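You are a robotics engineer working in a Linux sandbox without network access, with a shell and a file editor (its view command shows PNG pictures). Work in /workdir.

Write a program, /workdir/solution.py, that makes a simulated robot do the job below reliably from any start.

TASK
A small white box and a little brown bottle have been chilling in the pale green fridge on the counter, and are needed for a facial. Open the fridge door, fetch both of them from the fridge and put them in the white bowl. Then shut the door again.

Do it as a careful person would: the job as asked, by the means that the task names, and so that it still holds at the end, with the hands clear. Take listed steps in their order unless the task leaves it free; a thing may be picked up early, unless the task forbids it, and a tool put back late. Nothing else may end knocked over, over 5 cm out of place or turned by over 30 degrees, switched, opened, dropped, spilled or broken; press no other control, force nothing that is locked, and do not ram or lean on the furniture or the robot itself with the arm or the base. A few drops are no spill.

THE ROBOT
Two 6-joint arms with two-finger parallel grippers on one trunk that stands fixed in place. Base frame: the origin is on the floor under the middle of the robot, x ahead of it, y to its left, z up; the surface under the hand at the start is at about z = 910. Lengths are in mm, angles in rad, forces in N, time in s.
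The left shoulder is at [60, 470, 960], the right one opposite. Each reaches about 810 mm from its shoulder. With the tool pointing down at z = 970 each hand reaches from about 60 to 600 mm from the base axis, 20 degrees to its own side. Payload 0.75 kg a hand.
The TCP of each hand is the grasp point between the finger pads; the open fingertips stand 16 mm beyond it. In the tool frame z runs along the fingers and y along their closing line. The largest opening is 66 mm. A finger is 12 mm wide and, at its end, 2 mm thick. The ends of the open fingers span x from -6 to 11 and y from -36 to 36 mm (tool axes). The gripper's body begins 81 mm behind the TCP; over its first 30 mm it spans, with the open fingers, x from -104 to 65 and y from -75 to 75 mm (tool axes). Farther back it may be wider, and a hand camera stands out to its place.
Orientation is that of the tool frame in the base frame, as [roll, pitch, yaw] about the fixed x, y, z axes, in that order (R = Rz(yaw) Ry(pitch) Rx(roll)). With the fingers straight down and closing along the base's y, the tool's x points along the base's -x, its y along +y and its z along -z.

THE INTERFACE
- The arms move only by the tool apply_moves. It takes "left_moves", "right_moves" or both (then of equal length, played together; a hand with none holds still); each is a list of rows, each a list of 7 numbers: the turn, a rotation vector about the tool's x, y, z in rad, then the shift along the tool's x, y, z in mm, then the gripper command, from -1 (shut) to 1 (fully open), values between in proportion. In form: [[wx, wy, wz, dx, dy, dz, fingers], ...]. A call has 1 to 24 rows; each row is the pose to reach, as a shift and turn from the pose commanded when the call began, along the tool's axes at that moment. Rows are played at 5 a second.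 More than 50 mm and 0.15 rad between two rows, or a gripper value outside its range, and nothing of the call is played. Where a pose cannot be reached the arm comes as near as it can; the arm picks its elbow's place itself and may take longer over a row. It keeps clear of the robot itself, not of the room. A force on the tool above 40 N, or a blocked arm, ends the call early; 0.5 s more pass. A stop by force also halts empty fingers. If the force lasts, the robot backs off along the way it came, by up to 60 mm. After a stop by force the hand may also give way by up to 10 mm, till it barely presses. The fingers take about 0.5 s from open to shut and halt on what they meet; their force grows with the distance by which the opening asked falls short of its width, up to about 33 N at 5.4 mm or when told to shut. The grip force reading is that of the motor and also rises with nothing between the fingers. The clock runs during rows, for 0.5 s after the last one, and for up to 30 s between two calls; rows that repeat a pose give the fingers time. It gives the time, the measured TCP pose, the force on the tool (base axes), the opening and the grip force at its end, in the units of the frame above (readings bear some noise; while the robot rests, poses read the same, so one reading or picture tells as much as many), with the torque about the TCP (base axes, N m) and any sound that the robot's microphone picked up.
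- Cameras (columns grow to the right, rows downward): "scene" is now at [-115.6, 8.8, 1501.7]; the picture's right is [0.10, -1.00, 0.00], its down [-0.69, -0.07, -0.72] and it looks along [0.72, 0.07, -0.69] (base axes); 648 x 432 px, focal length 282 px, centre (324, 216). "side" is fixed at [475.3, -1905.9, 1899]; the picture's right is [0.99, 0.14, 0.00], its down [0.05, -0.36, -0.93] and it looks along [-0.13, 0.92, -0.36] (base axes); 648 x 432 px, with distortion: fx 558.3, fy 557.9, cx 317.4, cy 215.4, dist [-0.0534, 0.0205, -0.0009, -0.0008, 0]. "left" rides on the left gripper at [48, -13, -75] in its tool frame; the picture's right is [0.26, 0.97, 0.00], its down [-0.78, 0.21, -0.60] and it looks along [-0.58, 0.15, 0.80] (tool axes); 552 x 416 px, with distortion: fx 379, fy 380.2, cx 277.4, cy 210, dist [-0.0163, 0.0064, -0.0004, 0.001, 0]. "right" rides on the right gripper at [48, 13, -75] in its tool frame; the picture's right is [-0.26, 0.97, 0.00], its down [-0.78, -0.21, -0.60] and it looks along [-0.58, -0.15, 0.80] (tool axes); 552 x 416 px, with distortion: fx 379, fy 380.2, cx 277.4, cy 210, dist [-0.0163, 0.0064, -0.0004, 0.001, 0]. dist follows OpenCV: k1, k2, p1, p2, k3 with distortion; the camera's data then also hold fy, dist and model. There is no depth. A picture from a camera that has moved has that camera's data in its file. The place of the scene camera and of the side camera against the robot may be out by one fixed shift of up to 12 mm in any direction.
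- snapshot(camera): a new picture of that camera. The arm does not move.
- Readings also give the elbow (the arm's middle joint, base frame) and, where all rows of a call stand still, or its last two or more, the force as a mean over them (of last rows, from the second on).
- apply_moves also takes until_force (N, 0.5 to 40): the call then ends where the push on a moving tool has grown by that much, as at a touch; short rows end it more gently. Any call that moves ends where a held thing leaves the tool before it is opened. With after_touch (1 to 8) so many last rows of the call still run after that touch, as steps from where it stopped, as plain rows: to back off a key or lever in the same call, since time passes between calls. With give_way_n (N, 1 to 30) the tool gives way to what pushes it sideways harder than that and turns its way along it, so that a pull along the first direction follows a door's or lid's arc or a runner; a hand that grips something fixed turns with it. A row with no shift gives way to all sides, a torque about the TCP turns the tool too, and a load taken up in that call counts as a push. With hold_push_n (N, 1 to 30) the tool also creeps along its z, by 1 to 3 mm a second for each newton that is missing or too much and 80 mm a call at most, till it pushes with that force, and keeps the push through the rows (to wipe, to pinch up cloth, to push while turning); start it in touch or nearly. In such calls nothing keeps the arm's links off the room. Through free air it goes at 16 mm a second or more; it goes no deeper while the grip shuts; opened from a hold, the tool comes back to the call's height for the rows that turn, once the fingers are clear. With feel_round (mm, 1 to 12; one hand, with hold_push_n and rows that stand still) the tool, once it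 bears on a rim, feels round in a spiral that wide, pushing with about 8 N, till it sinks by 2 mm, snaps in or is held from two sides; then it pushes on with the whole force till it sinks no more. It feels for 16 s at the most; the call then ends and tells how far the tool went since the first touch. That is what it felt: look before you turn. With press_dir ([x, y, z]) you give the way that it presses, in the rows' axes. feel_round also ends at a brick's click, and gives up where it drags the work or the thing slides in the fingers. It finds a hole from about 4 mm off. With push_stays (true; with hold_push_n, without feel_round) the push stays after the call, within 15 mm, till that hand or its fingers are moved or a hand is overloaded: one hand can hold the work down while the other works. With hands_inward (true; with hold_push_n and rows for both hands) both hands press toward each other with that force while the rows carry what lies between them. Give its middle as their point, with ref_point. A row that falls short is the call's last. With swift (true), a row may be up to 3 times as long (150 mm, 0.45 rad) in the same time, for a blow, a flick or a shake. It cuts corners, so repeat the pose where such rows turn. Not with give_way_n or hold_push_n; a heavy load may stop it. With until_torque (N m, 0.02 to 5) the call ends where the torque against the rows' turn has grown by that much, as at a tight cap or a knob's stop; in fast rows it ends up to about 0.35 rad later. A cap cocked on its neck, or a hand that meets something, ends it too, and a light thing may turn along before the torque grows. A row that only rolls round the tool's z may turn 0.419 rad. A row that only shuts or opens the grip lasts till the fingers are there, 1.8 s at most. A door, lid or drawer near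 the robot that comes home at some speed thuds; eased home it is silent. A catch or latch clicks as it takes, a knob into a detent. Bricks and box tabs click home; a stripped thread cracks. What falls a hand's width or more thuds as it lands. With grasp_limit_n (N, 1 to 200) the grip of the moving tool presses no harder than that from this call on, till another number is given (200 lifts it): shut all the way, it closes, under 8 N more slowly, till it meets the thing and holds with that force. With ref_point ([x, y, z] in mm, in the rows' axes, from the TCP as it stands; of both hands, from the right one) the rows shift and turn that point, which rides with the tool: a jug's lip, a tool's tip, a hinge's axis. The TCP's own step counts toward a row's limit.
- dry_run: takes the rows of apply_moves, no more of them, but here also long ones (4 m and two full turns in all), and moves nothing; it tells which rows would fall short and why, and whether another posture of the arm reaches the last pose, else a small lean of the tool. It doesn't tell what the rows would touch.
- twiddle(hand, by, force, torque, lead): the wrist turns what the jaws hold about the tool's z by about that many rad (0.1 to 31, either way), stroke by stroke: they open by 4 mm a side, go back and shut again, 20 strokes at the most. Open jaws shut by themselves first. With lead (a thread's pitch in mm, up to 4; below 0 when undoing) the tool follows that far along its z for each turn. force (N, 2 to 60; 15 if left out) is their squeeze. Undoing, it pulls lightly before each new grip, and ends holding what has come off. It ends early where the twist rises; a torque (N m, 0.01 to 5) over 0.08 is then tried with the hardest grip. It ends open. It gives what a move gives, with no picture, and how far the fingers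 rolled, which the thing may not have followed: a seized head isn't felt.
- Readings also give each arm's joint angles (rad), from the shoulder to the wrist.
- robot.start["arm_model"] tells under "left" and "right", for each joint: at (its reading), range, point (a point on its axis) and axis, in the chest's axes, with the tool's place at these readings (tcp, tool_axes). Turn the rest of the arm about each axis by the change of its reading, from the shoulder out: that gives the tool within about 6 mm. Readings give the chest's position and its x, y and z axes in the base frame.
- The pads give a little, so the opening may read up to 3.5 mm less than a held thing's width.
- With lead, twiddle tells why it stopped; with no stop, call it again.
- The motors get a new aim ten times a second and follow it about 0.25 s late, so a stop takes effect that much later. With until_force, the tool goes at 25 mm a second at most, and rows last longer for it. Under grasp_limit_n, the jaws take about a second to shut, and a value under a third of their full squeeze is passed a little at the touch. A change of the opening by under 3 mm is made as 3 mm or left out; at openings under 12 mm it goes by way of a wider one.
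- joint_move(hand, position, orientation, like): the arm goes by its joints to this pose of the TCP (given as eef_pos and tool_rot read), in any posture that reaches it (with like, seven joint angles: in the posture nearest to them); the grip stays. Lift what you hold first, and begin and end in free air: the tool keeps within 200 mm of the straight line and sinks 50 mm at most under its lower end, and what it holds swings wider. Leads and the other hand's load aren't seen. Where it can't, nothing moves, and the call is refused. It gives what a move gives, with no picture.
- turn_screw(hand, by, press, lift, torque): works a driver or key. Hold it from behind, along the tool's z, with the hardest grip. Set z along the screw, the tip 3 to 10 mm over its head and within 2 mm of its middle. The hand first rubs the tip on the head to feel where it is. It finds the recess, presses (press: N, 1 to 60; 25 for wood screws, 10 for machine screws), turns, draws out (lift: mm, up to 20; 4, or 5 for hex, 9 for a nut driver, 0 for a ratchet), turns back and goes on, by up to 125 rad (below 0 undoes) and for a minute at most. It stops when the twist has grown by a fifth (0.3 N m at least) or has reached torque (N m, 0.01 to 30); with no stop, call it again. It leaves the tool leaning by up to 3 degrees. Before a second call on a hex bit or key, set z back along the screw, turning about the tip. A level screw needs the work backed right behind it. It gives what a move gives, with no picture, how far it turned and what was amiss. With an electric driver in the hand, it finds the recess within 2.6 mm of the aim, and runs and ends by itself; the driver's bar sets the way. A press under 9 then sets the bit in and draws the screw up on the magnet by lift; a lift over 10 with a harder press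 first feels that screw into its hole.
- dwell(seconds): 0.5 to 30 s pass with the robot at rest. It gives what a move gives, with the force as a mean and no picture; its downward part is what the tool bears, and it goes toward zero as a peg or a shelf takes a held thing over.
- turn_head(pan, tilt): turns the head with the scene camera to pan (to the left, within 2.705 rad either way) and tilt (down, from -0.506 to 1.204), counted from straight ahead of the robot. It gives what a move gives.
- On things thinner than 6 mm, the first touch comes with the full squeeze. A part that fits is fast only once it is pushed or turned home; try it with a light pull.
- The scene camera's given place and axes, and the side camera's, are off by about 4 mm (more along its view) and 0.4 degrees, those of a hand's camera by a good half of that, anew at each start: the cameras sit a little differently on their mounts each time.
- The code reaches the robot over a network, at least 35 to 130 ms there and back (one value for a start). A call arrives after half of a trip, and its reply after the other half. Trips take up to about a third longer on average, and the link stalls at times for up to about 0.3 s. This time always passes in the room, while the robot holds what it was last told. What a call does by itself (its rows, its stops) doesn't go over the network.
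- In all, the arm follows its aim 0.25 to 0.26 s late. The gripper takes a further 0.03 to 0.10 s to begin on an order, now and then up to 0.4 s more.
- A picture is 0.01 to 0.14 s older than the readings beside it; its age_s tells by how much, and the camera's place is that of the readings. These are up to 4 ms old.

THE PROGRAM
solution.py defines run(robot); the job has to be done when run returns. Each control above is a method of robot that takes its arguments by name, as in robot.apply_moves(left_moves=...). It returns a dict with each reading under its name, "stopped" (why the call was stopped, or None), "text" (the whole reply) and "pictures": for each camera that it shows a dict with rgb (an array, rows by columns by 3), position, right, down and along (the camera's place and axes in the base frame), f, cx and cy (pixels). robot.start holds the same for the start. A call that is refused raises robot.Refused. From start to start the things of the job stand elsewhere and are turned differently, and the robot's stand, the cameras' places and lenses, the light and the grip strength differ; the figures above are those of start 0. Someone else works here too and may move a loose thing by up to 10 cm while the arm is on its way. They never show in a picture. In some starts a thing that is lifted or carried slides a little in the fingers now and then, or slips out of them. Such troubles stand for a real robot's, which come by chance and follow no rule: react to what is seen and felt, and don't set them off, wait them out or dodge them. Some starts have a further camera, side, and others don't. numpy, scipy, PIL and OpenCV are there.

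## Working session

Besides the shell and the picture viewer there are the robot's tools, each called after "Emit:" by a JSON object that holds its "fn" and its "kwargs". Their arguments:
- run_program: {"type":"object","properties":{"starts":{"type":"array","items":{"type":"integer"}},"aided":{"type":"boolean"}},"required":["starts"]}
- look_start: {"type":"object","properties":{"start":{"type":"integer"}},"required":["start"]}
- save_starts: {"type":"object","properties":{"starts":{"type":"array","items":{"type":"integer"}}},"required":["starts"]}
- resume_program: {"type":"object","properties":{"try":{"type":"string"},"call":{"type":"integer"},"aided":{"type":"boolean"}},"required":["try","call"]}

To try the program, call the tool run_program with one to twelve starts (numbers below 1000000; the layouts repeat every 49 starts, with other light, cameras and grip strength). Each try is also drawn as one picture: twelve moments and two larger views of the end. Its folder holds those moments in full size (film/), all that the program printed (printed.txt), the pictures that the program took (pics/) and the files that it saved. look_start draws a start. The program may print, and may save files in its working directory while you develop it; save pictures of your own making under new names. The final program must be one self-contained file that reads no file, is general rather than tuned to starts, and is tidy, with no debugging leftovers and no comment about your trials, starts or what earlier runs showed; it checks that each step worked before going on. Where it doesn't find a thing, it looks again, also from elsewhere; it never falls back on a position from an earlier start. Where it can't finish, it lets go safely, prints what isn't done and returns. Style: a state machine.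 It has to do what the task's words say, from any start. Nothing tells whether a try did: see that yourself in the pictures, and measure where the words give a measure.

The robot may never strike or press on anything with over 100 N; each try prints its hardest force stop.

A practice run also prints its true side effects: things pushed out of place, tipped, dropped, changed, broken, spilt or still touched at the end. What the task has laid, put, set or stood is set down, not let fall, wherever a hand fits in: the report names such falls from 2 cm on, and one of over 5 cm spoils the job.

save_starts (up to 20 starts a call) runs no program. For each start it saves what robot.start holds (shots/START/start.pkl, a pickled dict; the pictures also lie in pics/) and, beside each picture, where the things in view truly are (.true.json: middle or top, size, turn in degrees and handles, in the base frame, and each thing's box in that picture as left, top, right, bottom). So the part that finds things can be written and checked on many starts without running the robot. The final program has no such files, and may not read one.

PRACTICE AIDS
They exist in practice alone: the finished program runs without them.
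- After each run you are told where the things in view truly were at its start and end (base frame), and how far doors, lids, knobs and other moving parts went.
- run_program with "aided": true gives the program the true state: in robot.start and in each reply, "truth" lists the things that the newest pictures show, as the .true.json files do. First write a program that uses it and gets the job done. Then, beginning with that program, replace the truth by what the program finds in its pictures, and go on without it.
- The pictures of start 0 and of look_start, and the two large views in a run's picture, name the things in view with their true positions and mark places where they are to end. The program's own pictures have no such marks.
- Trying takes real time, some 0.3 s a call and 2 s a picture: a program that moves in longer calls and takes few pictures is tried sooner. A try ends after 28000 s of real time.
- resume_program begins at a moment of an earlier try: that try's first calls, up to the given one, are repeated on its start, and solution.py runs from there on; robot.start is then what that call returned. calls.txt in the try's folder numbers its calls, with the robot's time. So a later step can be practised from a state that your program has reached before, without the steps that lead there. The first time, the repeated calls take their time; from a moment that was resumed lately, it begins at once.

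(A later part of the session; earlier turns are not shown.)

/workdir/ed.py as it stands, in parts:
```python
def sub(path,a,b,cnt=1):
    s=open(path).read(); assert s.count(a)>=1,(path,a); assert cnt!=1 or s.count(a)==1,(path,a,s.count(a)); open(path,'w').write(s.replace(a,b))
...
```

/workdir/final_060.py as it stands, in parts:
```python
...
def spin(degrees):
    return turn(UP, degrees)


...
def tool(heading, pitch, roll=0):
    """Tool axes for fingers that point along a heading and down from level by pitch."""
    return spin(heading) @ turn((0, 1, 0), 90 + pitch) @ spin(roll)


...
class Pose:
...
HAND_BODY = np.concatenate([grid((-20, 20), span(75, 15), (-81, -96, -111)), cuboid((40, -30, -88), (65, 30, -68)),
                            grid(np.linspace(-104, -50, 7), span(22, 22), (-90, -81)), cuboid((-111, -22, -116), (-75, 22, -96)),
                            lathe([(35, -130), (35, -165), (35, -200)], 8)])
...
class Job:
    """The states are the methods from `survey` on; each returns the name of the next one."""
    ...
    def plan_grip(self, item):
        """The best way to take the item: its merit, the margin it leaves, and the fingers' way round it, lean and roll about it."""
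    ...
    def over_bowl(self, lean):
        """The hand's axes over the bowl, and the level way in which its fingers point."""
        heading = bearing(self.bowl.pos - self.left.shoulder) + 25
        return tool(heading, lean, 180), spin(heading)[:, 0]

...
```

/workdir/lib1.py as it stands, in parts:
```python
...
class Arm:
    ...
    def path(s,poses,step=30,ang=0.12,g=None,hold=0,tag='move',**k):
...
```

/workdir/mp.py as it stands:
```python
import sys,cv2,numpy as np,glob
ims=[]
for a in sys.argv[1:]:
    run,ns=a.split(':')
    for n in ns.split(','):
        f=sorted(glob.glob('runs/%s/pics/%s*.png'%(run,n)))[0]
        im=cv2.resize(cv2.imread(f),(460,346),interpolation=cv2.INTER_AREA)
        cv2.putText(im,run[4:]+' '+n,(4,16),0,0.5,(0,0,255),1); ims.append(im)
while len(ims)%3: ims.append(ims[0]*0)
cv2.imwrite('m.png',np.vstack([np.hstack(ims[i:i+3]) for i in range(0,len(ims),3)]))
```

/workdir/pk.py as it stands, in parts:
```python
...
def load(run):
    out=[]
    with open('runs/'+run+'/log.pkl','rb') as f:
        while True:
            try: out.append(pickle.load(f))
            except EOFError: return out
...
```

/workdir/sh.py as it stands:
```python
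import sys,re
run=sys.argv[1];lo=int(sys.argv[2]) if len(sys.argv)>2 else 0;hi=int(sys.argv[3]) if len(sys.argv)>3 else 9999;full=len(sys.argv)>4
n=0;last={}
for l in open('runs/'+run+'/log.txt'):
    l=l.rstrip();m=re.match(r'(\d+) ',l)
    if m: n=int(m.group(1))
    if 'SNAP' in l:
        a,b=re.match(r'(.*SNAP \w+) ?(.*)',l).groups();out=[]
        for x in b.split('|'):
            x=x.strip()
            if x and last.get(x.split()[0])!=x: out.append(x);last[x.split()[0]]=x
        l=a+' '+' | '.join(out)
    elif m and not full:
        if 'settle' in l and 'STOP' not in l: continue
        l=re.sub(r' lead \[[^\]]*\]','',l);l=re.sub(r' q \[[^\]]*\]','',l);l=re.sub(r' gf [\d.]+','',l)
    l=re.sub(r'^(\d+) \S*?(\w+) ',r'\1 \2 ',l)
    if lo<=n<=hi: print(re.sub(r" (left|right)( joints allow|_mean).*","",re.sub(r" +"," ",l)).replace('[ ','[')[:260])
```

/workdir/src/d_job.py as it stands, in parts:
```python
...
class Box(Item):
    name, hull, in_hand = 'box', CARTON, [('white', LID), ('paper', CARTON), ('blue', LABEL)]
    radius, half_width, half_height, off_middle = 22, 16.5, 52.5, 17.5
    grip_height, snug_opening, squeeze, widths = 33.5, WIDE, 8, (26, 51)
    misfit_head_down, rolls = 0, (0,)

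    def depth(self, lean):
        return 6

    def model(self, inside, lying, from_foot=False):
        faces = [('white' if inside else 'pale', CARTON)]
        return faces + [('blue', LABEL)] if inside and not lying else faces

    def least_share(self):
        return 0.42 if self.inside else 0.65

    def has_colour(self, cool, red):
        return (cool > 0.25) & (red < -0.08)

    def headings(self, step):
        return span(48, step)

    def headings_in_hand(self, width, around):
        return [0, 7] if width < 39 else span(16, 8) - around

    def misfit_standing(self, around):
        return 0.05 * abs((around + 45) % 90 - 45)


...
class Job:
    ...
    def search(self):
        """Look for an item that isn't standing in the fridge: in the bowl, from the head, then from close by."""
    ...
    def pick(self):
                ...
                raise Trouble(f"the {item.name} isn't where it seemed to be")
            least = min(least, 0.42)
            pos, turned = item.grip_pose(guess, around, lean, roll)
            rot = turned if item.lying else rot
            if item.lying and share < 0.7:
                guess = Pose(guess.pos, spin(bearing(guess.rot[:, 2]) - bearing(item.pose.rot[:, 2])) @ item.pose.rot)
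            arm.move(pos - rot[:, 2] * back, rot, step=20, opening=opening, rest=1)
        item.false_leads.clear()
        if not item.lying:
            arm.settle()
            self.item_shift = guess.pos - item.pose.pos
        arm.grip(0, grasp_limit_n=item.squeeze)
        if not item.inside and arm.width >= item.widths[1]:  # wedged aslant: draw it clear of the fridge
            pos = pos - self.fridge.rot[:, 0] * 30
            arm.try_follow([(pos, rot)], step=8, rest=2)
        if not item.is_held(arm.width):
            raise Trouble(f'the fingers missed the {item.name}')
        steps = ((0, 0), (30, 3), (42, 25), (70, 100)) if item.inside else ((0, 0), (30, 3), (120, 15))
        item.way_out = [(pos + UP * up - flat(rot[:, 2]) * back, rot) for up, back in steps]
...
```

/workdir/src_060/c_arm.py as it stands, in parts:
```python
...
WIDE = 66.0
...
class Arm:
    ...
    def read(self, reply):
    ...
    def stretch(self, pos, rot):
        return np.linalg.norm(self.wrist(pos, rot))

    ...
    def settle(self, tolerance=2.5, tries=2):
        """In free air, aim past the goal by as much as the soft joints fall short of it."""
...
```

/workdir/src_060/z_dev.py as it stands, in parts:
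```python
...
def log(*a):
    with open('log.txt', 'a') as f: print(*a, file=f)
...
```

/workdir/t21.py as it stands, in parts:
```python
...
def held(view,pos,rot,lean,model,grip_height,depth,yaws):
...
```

View /workdir/m.png

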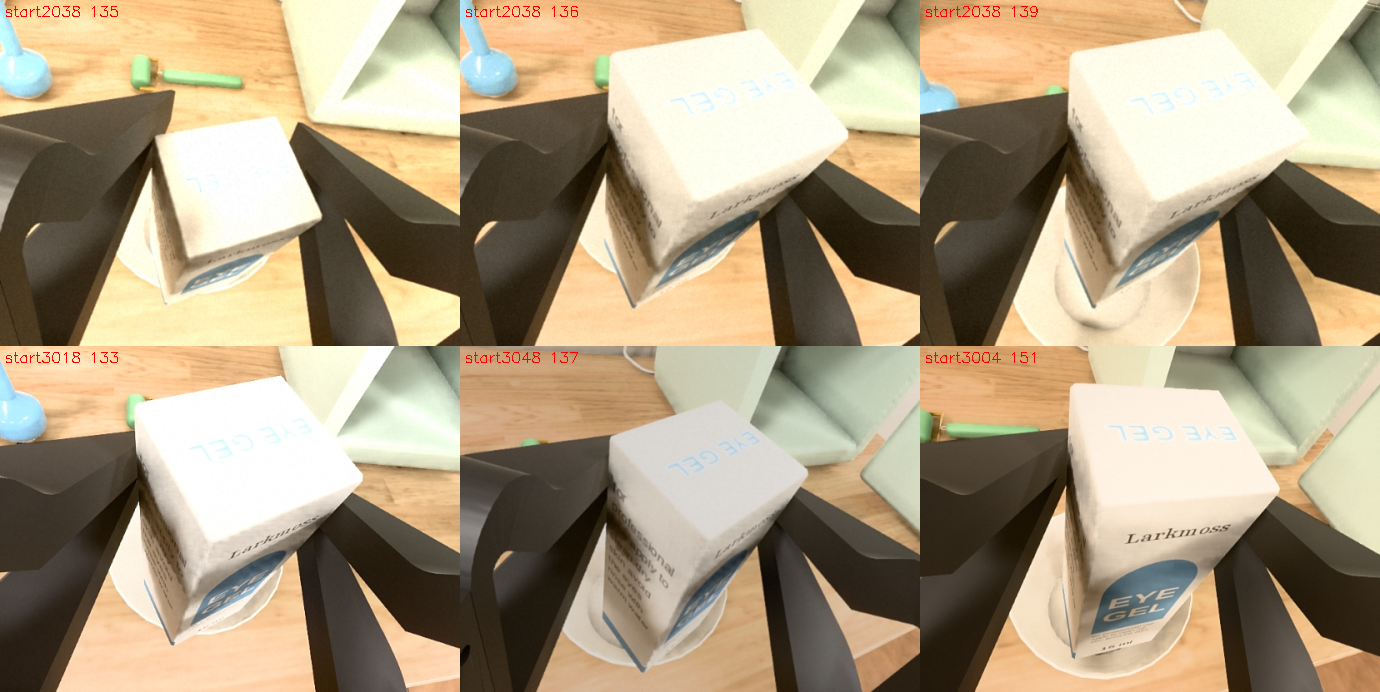

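```bash
cd /workdir && for r in 061_start3018 061_start3048 061_start3004; do echo $r; python3 sh.py $r 90 140 | grep -A16 'plan box' | tail -9; python3 sh.py $r 100 140 | grep held; done; python3 sh.py 061_start2038 107 113 full | cut -c1-200; python3 mp.py 060_start2038:124 061_start2038:122 061_start3018:120; for f in 060_start2038/pics/124 061_start2038/pics/122 060_start2038/pics/135 061_start2038/pics/136; do python3 -c "import json;d=json.load(open('runs/${f}_left.json'));print(d['position'],d['along'])"; done; grep -h "held \[" runs/05[5-9]*/log.txt | head -60
```

```text
061_start3018
105 look SNAP left 
 item [-12. 1.4 3.1] [-1.5 -0.3 1. ] q0.83
106 pick l t124 at [539.7 -115.9 1042.2] err [1.3 -1.3 -2.9] F [-18.3 29. -3.4] w 65.5
109 grip l t129 at [539.6 -114.6 1035.3] err [1.2 -0. -9.8] F [5. -9. 0.8] w 43.5
== lift
110 carry l t130 at [536.6 -111.6 1067.5] err [0.4 1.1 -7.6] F [-19.4 29.9 -9.8] w 43.5
111 carry l t131 at [526. -101.4 1062.9] err [5.7 -1.9 -24.2] F [20.3 -30.9 3.9] w 43.5
112 carry l t133 at [473.3 -56.9 1098.9] err [7.2 -2.5 -16.2] F [13.7 -22.1 2.5] w 43.5
== place
 held [7.1 -1.9 -11. ] [36. -2.4 -0.7] q0.55
 held [8.4 -1.4 -10. ] [36. -2.5 -0.8] q0.52
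061_start3048
108 look SNAP left 
 item [13. -2.6 -3. ] [-0.2 1.5 2.2] q0.87
109 pick l t132 at [515.8 -165.5 1040.4] err [-1.5 3. 0.8] F [-6.8 19.6 2.3] w 65.8
110 grip l t135 at [516.7 -165.1 1038.9] err [-0.6 3.4 -0.7] F [0.4 1.2 4.2] w 42.6
== lift
111 carry l t136 at [514.5 -161.6 1040.9] err [-0.8 4.8 -28.7] F [-2.8 4.6 -4.6] w 42.5
113 carry l t138 at [505.3 -153.9 1054.3] err [4.9 -2.9 -27.3] F [14.5 -31.6 -0.8] w 42.5
114 carry l t140 at [454.8 -101.3 1092.1] err [5.3 -3. -17.5] F [10.1 -20.4 -1.4] w 42.5
== place
 held [0.8 0.9 -4.6] [47.1 -2.3 -0.6] q0.64
 held [1.4 1.9 -2.1] [47.4 -1.1 0. ] q0.56
061_start3004
121 look SNAP left 
 item [-11.3 -3. 1.7] [0.7 -0.5 -0.7] q0.73
122 pick l t136 at [555.4 -72. 1042.2] err [0.6 -2.4 -2. ] F [-16.2 24.8 -2.9] w 66.0
125 grip l t140 at [556.2 -69.7 1035. ] err [1.4 -0.1 -9.2] F [3.9 -7.5 1.5] w 40.9
== lift
126 carry l t142 at [555.4 -69.1 1047.3] err [3.3 -0.7 -26.9] F [-4.7 7.1 -8.4] w 40.7
128 carry l t143 at [535.3 -62.3 1065.4] err [2.6 -2.6 -20.8] F [17.8 -26.1 -0.3] w 40.7
129 carry l t145 at [469.3 -33.8 1100.9] err [2.7 -3.7 -13.3] F [13.3 -20.7 1.5] w 40.7
== place
 held [4.3 -2.8 -6.4] [0.5 -3.2 -2.3] q0.49
 held [7.4 -2.1 -10.6] [21.1 -2.1 -0.1] q0.63
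 held [8.5 -1.5 -9.6] [21.2 -1.8 -0.2] q0.53
107 look SNAP left 
 item [-24.4 -11.5 -1.6] [-1.5 0. 0.3] q0.84
108 pick l t124 at [542.5 -124.6 1037.5] err [1.9 -2. -3.2] lead [1.9 -0.4 12.7] F [-17.7 28.9 -3.1] w 65.8 gf 0.0 q [0.93, 0.96, 0.0, 0.56, -0.42, 0.42, -2.71]
109 settle l t126 at [542.5 -124.5 1037.3] err [1.9 -1.9 -3.4] lead [0.4 1.2 15.3] F [2. -0.9 0.7] w 65.8 gf 0.0 q [0.93, 0.96, 0.0, 0.56, -0.42, 0.42, -2.71]
110 settle l t126 at [541.8 -123.2 1025. ] err [1.2 -0.6 -15.7] lead [-1.1 2.7 18. ] F [15.7 -26.9 1.9] w 65.8 gf 0.1 q [0.93, 0.96, 0.0, 0.59, -0.42, 0.42, -2.7]
111 grip l t129 at [542.4 -122.6 1023.6] err [1.8 -0. -17.1] lead [-1.1 2.7 18. ] F [11.3 -18.3 -0.4] w 42.7 gf 7.7 q [0.93, 0.95, 0.0, 0.59, -0.43, 0.42, -2.69]
== lift
112 carry l t130 at [540.9 -120.5 1041.2] err [2.4 0.1 -29.5] lead [-1.1 2.7 18. ] F [-4.7 7.2 -9.1] w 43.8 gf 0.6 q [0.93, 0.95, 0.0, 0.52, -0.37, 0.5, -2.76]
113 settle l t131 at [540. -120.6 1047.4] err [1.5 0. -23.3] lead [-3. 2.7 18. ] F [20.6 -31.2 2.1] w 42.7 gf 5.6 q [0.94, 0.95, 0.0, 0.51, -0.37, 0.51, -2.76]
[483.9, -63.0, 1119.3] [0.3515, -0.4757, -0.8064]
[490.7, -60.9, 1116.3] [0.3125, -0.5037, -0.8054]
[285.3, 215.8, 1184.1] [0.5334, -0.2566, -0.806]
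[277.6, 220.0, 1187.9] [0.5362, -0.259, -0.8034]
   held [ 2.1 -5.7 -6.5] [-0.   4.1 -0.9] q0.52
   held [ 2.6 -4.4 -4.2] [-1.1  3.2 -1.2] q0.54
   held [-2.5 -1.2 -6.7] [41.4 -1.4 -1. ] q0.60
   held [-1.8 -1.  -5.8] [41.1 -1.7 -1.2] q0.57
   held [ 2.1  1.4 -6.5] [-1.9  2.9  1.3] q0.53
   held [ 2.9  2.7 -5.9] [-0.   4.9  1.1] q0.53
   held [-0.6  1.5 -5.4] [2.5 1.8 0.6] q0.72
   held [ 0.1  3.1 -3.8] [1.9 2.2 0.2] q0.68
   held [ 1.7  1.2 -7.6] [ 2.   1.4 -2.6] q0.52
   held [ 2.6  2.3 -5. ] [ 1.7 -0.7 -2.9] q0.43
   held [ 0.6  2.8 -8.8] [ 7.4 -0.9 -3. ] q0.62
   held [ 1.3  3.3 -7. ] [ 6.9 -0.4 -3.6] q0.55
   held [-1.2 -1.7 -6.3] [ 1.6 -0.8 -0.3] q0.51
   held [ 1.1 -0.4 -5.4] [-0.3 -4.7 -1.5] q0.47
   held [-2.8  1.4 -8.7] [ 7.1 -2.1 -0.9] q0.71
   held [-2.2  0.9 -7.8] [ 7.6 -1.6 -1. ] q0.60
   held [-0.8 -2.5 -5.8] [ 4.6  1.8 -1.7] q0.51
   held [-0.2 -1.5 -3.8] [-1.7  5.1 -1.5] q0.49
   held [ 8.4 -1.8 -9.6] [47.9 -2.1 -1.6] q0.62
   held [ 9.  -1.3 -8.4] [47.7 -2.1 -1.8] q0.56
   held [ 2.3 -0.9 -8. ] [-0.3 -2.1 -0.5] q0.53
   held [ 4.4  0.4 -6.6] [ 0.7 -5.6 -1.7] q0.46
   held [-2.1 -0.1 -7.7] [40.9 -2.8 -0.3] q0.75
   held [-1.7  1.  -5.8] [40.7 -2.8 -0.4] q0.75
   held [ 0.4 -2.6 -9.8] [ 2.1  2.6 -0.4] q0.52
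   held [-0.2 -1.5 -6.2] [-3.1  5.8  0. ] q0.44
   held [ 6.7 -2.2 -9.7] [50.3 -0.9 -1.6] q0.62
   held [ 7.9 -1.2 -8.6] [49.6 -1.7 -2. ] q0.59
   held [ 0.5 -0.9 -6.2] [-0.9 -1.3  0.5] q0.49
   held [ 2.5  0.7 -4.8] [ 0.  -5.4 -1.3] q0.46
   held [-0.3  0.1 -8.4] [40.2 -2.9 -1. ] q0.65
   held [ 0.4  0.9 -8. ] [40.5 -3.1 -0.7] q0.60
   held [ 2.2  0.2 -7.7] [0.5 1.8 0.5] q0.52
   held [ 1.9  1.3 -5.9] [1.6 6.  0.8] q0.44
   held [-3.3  0.7 -8.3] [41.9 -0.8 -1.1] q0.61
   held [-2.6  1.5 -7. ] [41.4 -1.2 -1.5] q0.64
   held [  9.6  -3.1 -12.2] [-1.5  1.  -2. ] q0.50
   held [ 11.4  -2.8 -11.6] [ 0.6  0.6 -2.3] q0.49
   held [  2.3  -2.2 -10. ] [51.1 -2.2 -1.6] q0.66
   held [ 3.1 -1.8 -9. ] [50.6 -2.7 -1.3] q0.58
   held [ 1.  -2.5 -5.7] [1.1 0.2 0. ] q0.51
   held [ 3.8 -1.9 -5.3] [-0.8 -3.2 -1.4] q0.47
   held [-16.2   0.1  -2.4] [  6.8 -14.1  -1.6] q0.85
   held [-15.    0.9  -1.5] [  7.2 -14.1  -1.5] q0.78
   held [ 0.6 -0.8 -6.3] [ 1.5 -1.7 -0.8] q0.51
   held [ 2.2  0.2 -3.8] [ 0.2 -4.9 -2.2] q0.46
   held [  0.7  -0.1 -10.2] [40.2 -2.7 -0.7] q0.64
   held [ 1.1 -0.1 -9.9] [39.6 -3.7 -1.6] q0.41
   held [ 0.5 -2.  -6.4] [ 0.2 -0.6 -1.7] q0.54
   held [ 2.7 -1.6 -5.4] [-0.2 -3.9 -3. ] q0.46
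   held [-1.6 -0.9 -7.9] [ 7.3 -2.  -1.2] q0.60
   held [-0.1  0.5 -5.9] [ 7.5 -1.9 -0.9] q0.51
   held [ 0.1  0.  -6.6] [ 2.7 -0.4 -1. ] q0.51
   held [ 1.4  0.6 -6.4] [ 2.3 -3.4 -2.1] q0.46
   held [ -1.1  -0.3 -10.3] [35.8 -3.6 -1.1] q0.53
   held [-1.1  1.  -6.4] [36.3 -1.1 -0.3] q0.63
   held [ 1.3  1.1 -7.5] [ 1.7  1.4 -0.7] q0.50
   held [ 4.2  1.3 -6.9] [ 1.3 -1.7 -2.3] q0.46
   held [ -1.1   1.5 -10.2] [41.6 -1.5 -1.4] q0.61
   held [ 0.3  2.3 -8.9] [41.7 -1.9 -1.2] q0.49
```

View /workdir/m.png

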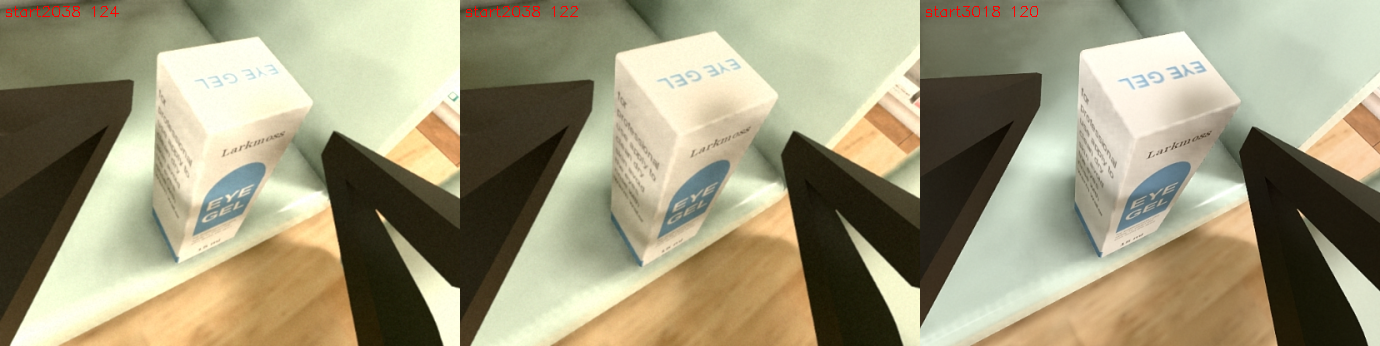

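```bash
cd /workdir && cat > /tmp/st2.py <<'E'
import glob,re,os,collections
n=collections.Counter()
for d in sorted(glob.glob('runs/0[3-6]*_start*')):
    f=d+'/log.txt'
    if not os.path.exists(f): continue
    L=open(f).read().split('\n')
    for i,l in enumerate(L):
        if l.startswith('   plan '):
            name=l.split()[1]; ev=[];held=[];carried=False;t0=None;t1=None
            for m in L[i+1:]:
                if m.startswith('== find_item'): break
                if m.startswith('== lift'): carried=True
                if not carried: continue
                x=re.search(r'carry l t(\d+)',m)
                if x: t1=int(x.group(1)); t0=t0 or t1
                if 'STOP' in m and 'force' not in m.split('STOP')[1][:60]: ev.append('t+%d %s'%(t1-t0,m.split('STOP')[1][:70]))
                if m.startswith('!!') and 'slip' in m: ev.append('SLIP t+%d'%(t1-t0))
                x=re.match(r'   held \[([^\]]*)\].* q([\d.]+)',m)
                if x: held.append((float(x.group(1).split()[0]),float(x.group(2))))
            if carried:
                n[name]+=1
                if (ev or any(h[0]<-7 for h in held)) and d[5:8] not in('035','052'): print(d[5:],name,held,ev)
print(n)
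E
python3 /tmp/st2.py | cut -c1-330
```

```text
030_start124 box [(-13.1, 0.62), (-12.5, 0.62)] []
031_start127 bottle [] ['t+4  stopped in row 5 (left hand): the held thing left the tool; the comma', 'SLIP t+4']
031_start127 box [(-7.8, 0.56), (-6.7, 0.67)] []
032_start138 bottle [(-9.3, 0.47), (-11.1, 0.38)] []
032_start146 bottle [(-8.6, 0.59), (-5.7, 0.48)] []
032_start146 box [(-15.3, 0.73), (-13.9, 0.7)] []
034_start161 box [(-14.9, 0.38), (-19.6, 0.48)] []
036_start12 bottle [] ['SLIP t+12']
036_start23 bottle [] ['SLIP t+10']
036_start45 bottle [] ['SLIP t+15']
036_start45 bottle [] ['t+0  stopped in row 3 (left hand): the held thing left the tool; the comma', 'SLIP t+0']
043_start325 box [(-16.4, 0.43), (-11.3, 0.41)] []
043_start330 bottle [(-18.8, 0.55), (-16.9, 0.53)] []
043_start394 bottle [] ['t+3  stopped in row 5 (left hand): the held thing left the tool; the comma', 'SLIP t+3']
044_start15 bottle [] ['SLIP t+13']
044_start15 box [] ['t+3  stopped in row 4 (left hand): the held thing left the tool; the comma', 'SLIP t+9']
044_start16 bottle [] ['SLIP t+11']
044_start216 bottle [] ['SLIP t+11']
044_start244 bottle [] ['SLIP t+11']
044_start32 bottle [] ['SLIP t+13']
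044_start32 bottle [] ['t+21  stopped in row 2 (left hand): the held thing left the tool; the comma', 'SLIP t+21']
044_start36 bottle [] ['SLIP t+10']
044_start4 bottle [] ['SLIP t+10']
044_start44 bottle [] ['SLIP t+13']
044_start45 bottle [] ['SLIP t+14']
044_start45 box [] ['t+3  stopped in row 6 (left hand): the held thing left the tool; the comma', 'SLIP t+3']
044_start45 box [(-8.1, 0.56), (-7.1, 0.42)] []
044_start8 bottle [] ['SLIP t+15']
044_start8 box [(-10.1, 0.86), (-10.2, 0.72)] []
045_start15 bottle [] ['SLIP t+13']
045_start15 bottle [(-16.7, 0.29), (-3.7, 0.34)] []
045_start15 box [] ['t+0  stopped in row 3 (left hand): the held thing left the tool; the comma', 'SLIP t+0']
045_start21 bottle [] ['SLIP t+14']
045_start32 bottle [] ['SLIP t+13']
045_start8 bottle [] ['SLIP t+13']
046_start11 bottle [] ['SLIP t+10']
046_start19 bottle [] ['SLIP t+14']
046_start21 bottle [] ['SLIP t+14']
046_start27 bottle [] ['SLIP t+10']
046_start36 bottle [] ['t+2  stopped in row 1 (left hand): the held thing left the tool; the comma', 'SLIP t+10']
046_start41 bottle [] ['SLIP t+11']
046_start41 box [(-19.0, 0.67), (-17.2, 0.63)] []
046_start46 bottle [] ['SLIP t+11']
047_start15 bottle [] ['SLIP t+13']
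047_start27 bottle [] ['SLIP t+12']
047_start3 bottle [] ['SLIP t+13']
047_start3 box [(-14.3, 0.64), (-13.4, 0.48)] []
047_start30 bottle [] ['SLIP t+10']
047_start36 bottle [] ['t+4  stopped in row 2 (left hand): the held thing left the tool; the comma', 'SLIP t+11']
047_start5 bottle [] ['SLIP t+10']
047_start5 box [] ['t+0  stopped in row 3 (left hand): the held thing left the tool; the comma', 't+3  stopped in row 2 (left hand): the held thing left the tool; the comma', 'SLIP t+3']
059_start1289 box [(-16.2, 0.85), (-15.0, 0.78)] []
059_start44 bottle [(-14.6, 0.51), (-13.6, 0.63)] []
Counter({'bottle': 149, 'box': 126})
```

```bash
cd /workdir && cat > /tmp/pl.py <<'E'
import glob,re,os,sys,numpy as np,importlib.util
spec=importlib.util.spec_from_file_location('S','/workdir/final_060.py');S=importlib.util.module_from_spec(spec);spec.loader.exec_module(S)
def v(s): return np.array([float(x) for x in s.split()])
cases={}
for d in sorted(glob.glob('runs/0[3-6]*_start*')):
    f=d+'/log.txt'
    if not os.path.exists(f): continue
    st={}
    for l in open(f):
        m=re.match(r'   see_cabinet \[([^\]]*)\] (\S+)',l)
        if m: st['fr']=(v(m.group(1)),float(m.group(2)))
        m=re.match(r'   see_bowl \[([^\]]*)\]',l)
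        if m: st['bowl']=v(m.group(1))
        m=re.match(r'   see_in_fridge box \[([^\]]*)\]',l)
        if m: st['box']=v(m.group(1))
        m=re.match(r'   spot_bowl \[([^\]]*)\]',l)
        if m: st['sh']=v(m.group(1))
        if l.startswith('!!'): break
        if l.startswith('   plan box') and len(st)==4: cases[int(d.split('start')[1])%49]=dict(st);break
class R: start={h+k:x for h in('left','right') for k,x in(('_eef_pos',[300,400,1100]),('_tool_rot',[3.14,0,3.14]),('_contact_force',[0,0,0]),('_elbow',[0,0,0]),('_joint angles',[0]*7),('_grip_width',66))}
def one(L):
    st=cases[L];out='L%2d'%L
    for gh in (33.5,26.5,23.5):
        j=S.Job(R);j.fridge=S.Pose(st['fr'][0],S.spin(st['fr'][1]));j.bowl=S.Pose(st['bowl']);j.angle=95;j.item_shift=st['sh']
        bo,bx=j.items;bo.in_bowl=True;bo.pose=S.Pose(j.bowl.pos+j.over_bowl(0)[1]*25+S.UP*53.5);bx.pose=S.Pose(st['box'],j.fridge.rot);bx.grip_height=gh
        me,ma,ar,le,ro=j.plan_grip(bx)
        oc=7+52.5+gh+(S.HAND_BODY@S.tool(0,le,180)[2]).min()
        out+=' | margin %5.1f around %3d lean %4.1f over %3.0f'%(ma,ar,le,oc)
    return out
from multiprocessing import Pool
print('\n'.join(Pool(2).map(one,sorted(cases))))
E
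time python3 /tmp/pl.py
```

```text
L 0 | margin  11.0 around -20 lean 20.0 over  22 | margin  15.6 around -20 lean 20.0 over  15 | margin  13.5 around -20 lean 22.5 over  17
L 1 | margin  15.7 around -10 lean 20.0 over  22 | margin  15.9 around -15 lean 25.0 over  26 | margin  16.0 around -15 lean 25.0 over  23
L 3 | margin  11.0 around -20 lean 20.0 over  22 | margin  15.2 around -20 lean 20.0 over  15 | margin  15.6 around -20 lean 20.0 over  12
L 4 | margin  16.0 around  -5 lean 22.5 over  27 | margin  16.0 around  -5 lean 25.0 over  26 | margin  16.0 around  -5 lean 25.0 over  23
L 8 | margin  16.0 around  -5 lean 22.5 over  27 | margin  16.0 around  -5 lean 25.0 over  26 | margin  16.0 around  -5 lean 25.0 over  23
L 9 | margin  16.0 around -10 lean 20.0 over  22 | margin  15.9 around -15 lean 25.0 over  26 | margin  16.0 around -15 lean 25.0 over  23
L10 | margin   1.2 around -45 lean 12.5 over   5 | margin  -0.1 around -45 lean 15.0 over   4 | margin   0.3 around -45 lean 15.0 over   1
L13 | margin  13.9 around -15 lean 20.0 over  22 | margin  16.0 around -20 lean 22.5 over  20 | margin  16.0 around -20 lean 25.0 over  23
L14 | margin  11.8 around -30 lean 17.5 over  16 | margin  10.3 around -30 lean 20.0 over  15 | margin  10.7 around -30 lean 20.0 over  12
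L15 | margin  10.0 around -30 lean 20.0 over  22 | margin  11.3 around -30 lean 22.5 over  20 | margin  11.4 around -30 lean 22.5 over  17
L17 | margin  12.5 around -20 lean 17.5 over  16 | margin  12.1 around -25 lean 22.5 over  20 | margin  12.5 around -25 lean 22.5 over  17
L19 | margin  16.0 around -10 lean 20.0 over  22 | margin  16.0 around -10 lean 25.0 over  26 | margin  16.0 around -10 lean 25.0 over  23
L20 | margin  13.9 around -15 lean 20.0 over  22 | margin  16.0 around -15 lean 22.5 over  20 | margin  16.0 around -20 lean 25.0 over  23
L21 | margin  14.9 around -15 lean 17.5 over  16 | margin  16.0 around -20 lean 22.5 over  20 | margin  15.2 around -20 lean 25.0 over  23
L24 | margin  15.0 around -20 lean 15.0 over  11 | margin  14.3 around -25 lean 22.5 over  20 | margin  14.8 around -25 lean 22.5 over  17
L25 | margin  16.0 around -10 lean 20.0 over  22 | margin  16.0 around -10 lean 25.0 over  26 | margin  16.0 around -10 lean 25.0 over  23
L26 | margin  16.0 around  -5 lean 22.5 over  27 | margin  16.0 around -10 lean 25.0 over  26 | margin  16.0 around -10 lean 25.0 over  23
L27 | margin  16.0 around -10 lean 20.0 over  22 | margin  15.9 around -15 lean 25.0 over  26 | margin  15.8 around -10 lean 25.0 over  23
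L28 | margin  13.9 around -15 lean 20.0 over  22 | margin  16.0 around -15 lean 22.5 over  20 | margin  16.0 around -20 lean 25.0 over  23
L29 | margin   6.1 around -35 lean 17.5 over  16 | margin   2.9 around -40 lean 22.5 over  20 | margin   3.2 around -40 lean 22.5 over  17
L31 | margin  11.8 around -15 lean 20.0 over  22 | margin  15.2 around -20 lean 22.5 over  20 | margin  15.1 around -20 lean 22.5 over  17
L33 | margin  16.0 around -10 lean 20.0 over  22 | margin  15.9 around -15 lean 25.0 over  26 | margin  16.0 around -15 lean 25.0 over  23
L35 | margin  11.3 around -20 lean 20.0 over  22 | margin  15.3 around -25 lean 22.5 over  20 | margin  15.3 around -25 lean 22.5 over  17
L36 | margin  16.0 around -10 lean 22.5 over  27 | margin  16.0 around -10 lean 25.0 over  26 | margin  16.0 around -10 lean 25.0 over  23
L40 | margin  16.0 around -10 lean 20.0 over  22 | margin  16.0 around -15 lean 25.0 over  26 | margin  16.0 around -15 lean 25.0 over  23
L42 | margin  11.3 around -20 lean 20.0 over  22 | margin  15.5 around -20 lean 22.5 over  20 | margin  16.0 around -20 lean 22.5 over  17
L44 | margin   1.8 around -40 lean 15.0 over  11 | margin   2.7 around -40 lean 15.0 over   4 | margin   3.1 around -40 lean 15.0 over   1
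L48 | margin  16.0 around  -5 lean 22.5 over  27 | margin  16.0 around  -5 lean 25.0 over  26 | margin  16.0 around  -5 lean 25.0 over  23
real	0m24.092s
user	0m42.464s
sys	0m0.156s
```

```bash
cd /workdir && cat > /tmp/e.py <<'E'
import sys; sys.path.insert(0,'/workdir')
from ed import *
sub(D,"grip_height, snug_opening, squeeze, widths = 33.5, WIDE, 8, (26, 51)","grip_height, snug_opening, squeeze, widths = 25.5, WIDE, 8, (26, 51)")
sub(D,"""        if not item.lying:
            arm.settle()
""","""        if not item.lying:
            arm.settle(5 if arm.stretch(pos, rot) > 570 else 2.5)  # a stretched arm sags when it draws back
""")
E
cat ed.py; python3 /tmp/e.py && sh mk.sh && diff src/d_job.py src_060/d_job.py
```

```text
def sub(path,a,b,cnt=1):
    s=open(path).read(); assert s.count(a)>=1,(path,a); assert cnt!=1 or s.count(a)==1,(path,a,s.count(a)); open(path,'w').write(s.replace(a,b))
def between(path,a,b,new):
    s=open(path).read(); i=s.index(a); j=s.index(b,i) if b else len(s); open(path,'w').write(s[:i]+new+s[j:])
A='src/a_head.py';B='src/b_vision.py';C='src/c_arm.py';D='src/d_job.py'
113c113
<     grip_height, snug_opening, squeeze, widths = 25.5, WIDE, 8, (26, 51)
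---
>     grip_height, snug_opening, squeeze, widths = 33.5, WIDE, 8, (26, 51)
782c782
<             arm.settle(5 if arm.stretch(pos, rot) > 570 else 2.5)  # a stretched arm sags when it draws back
---
>             arm.settle()
```

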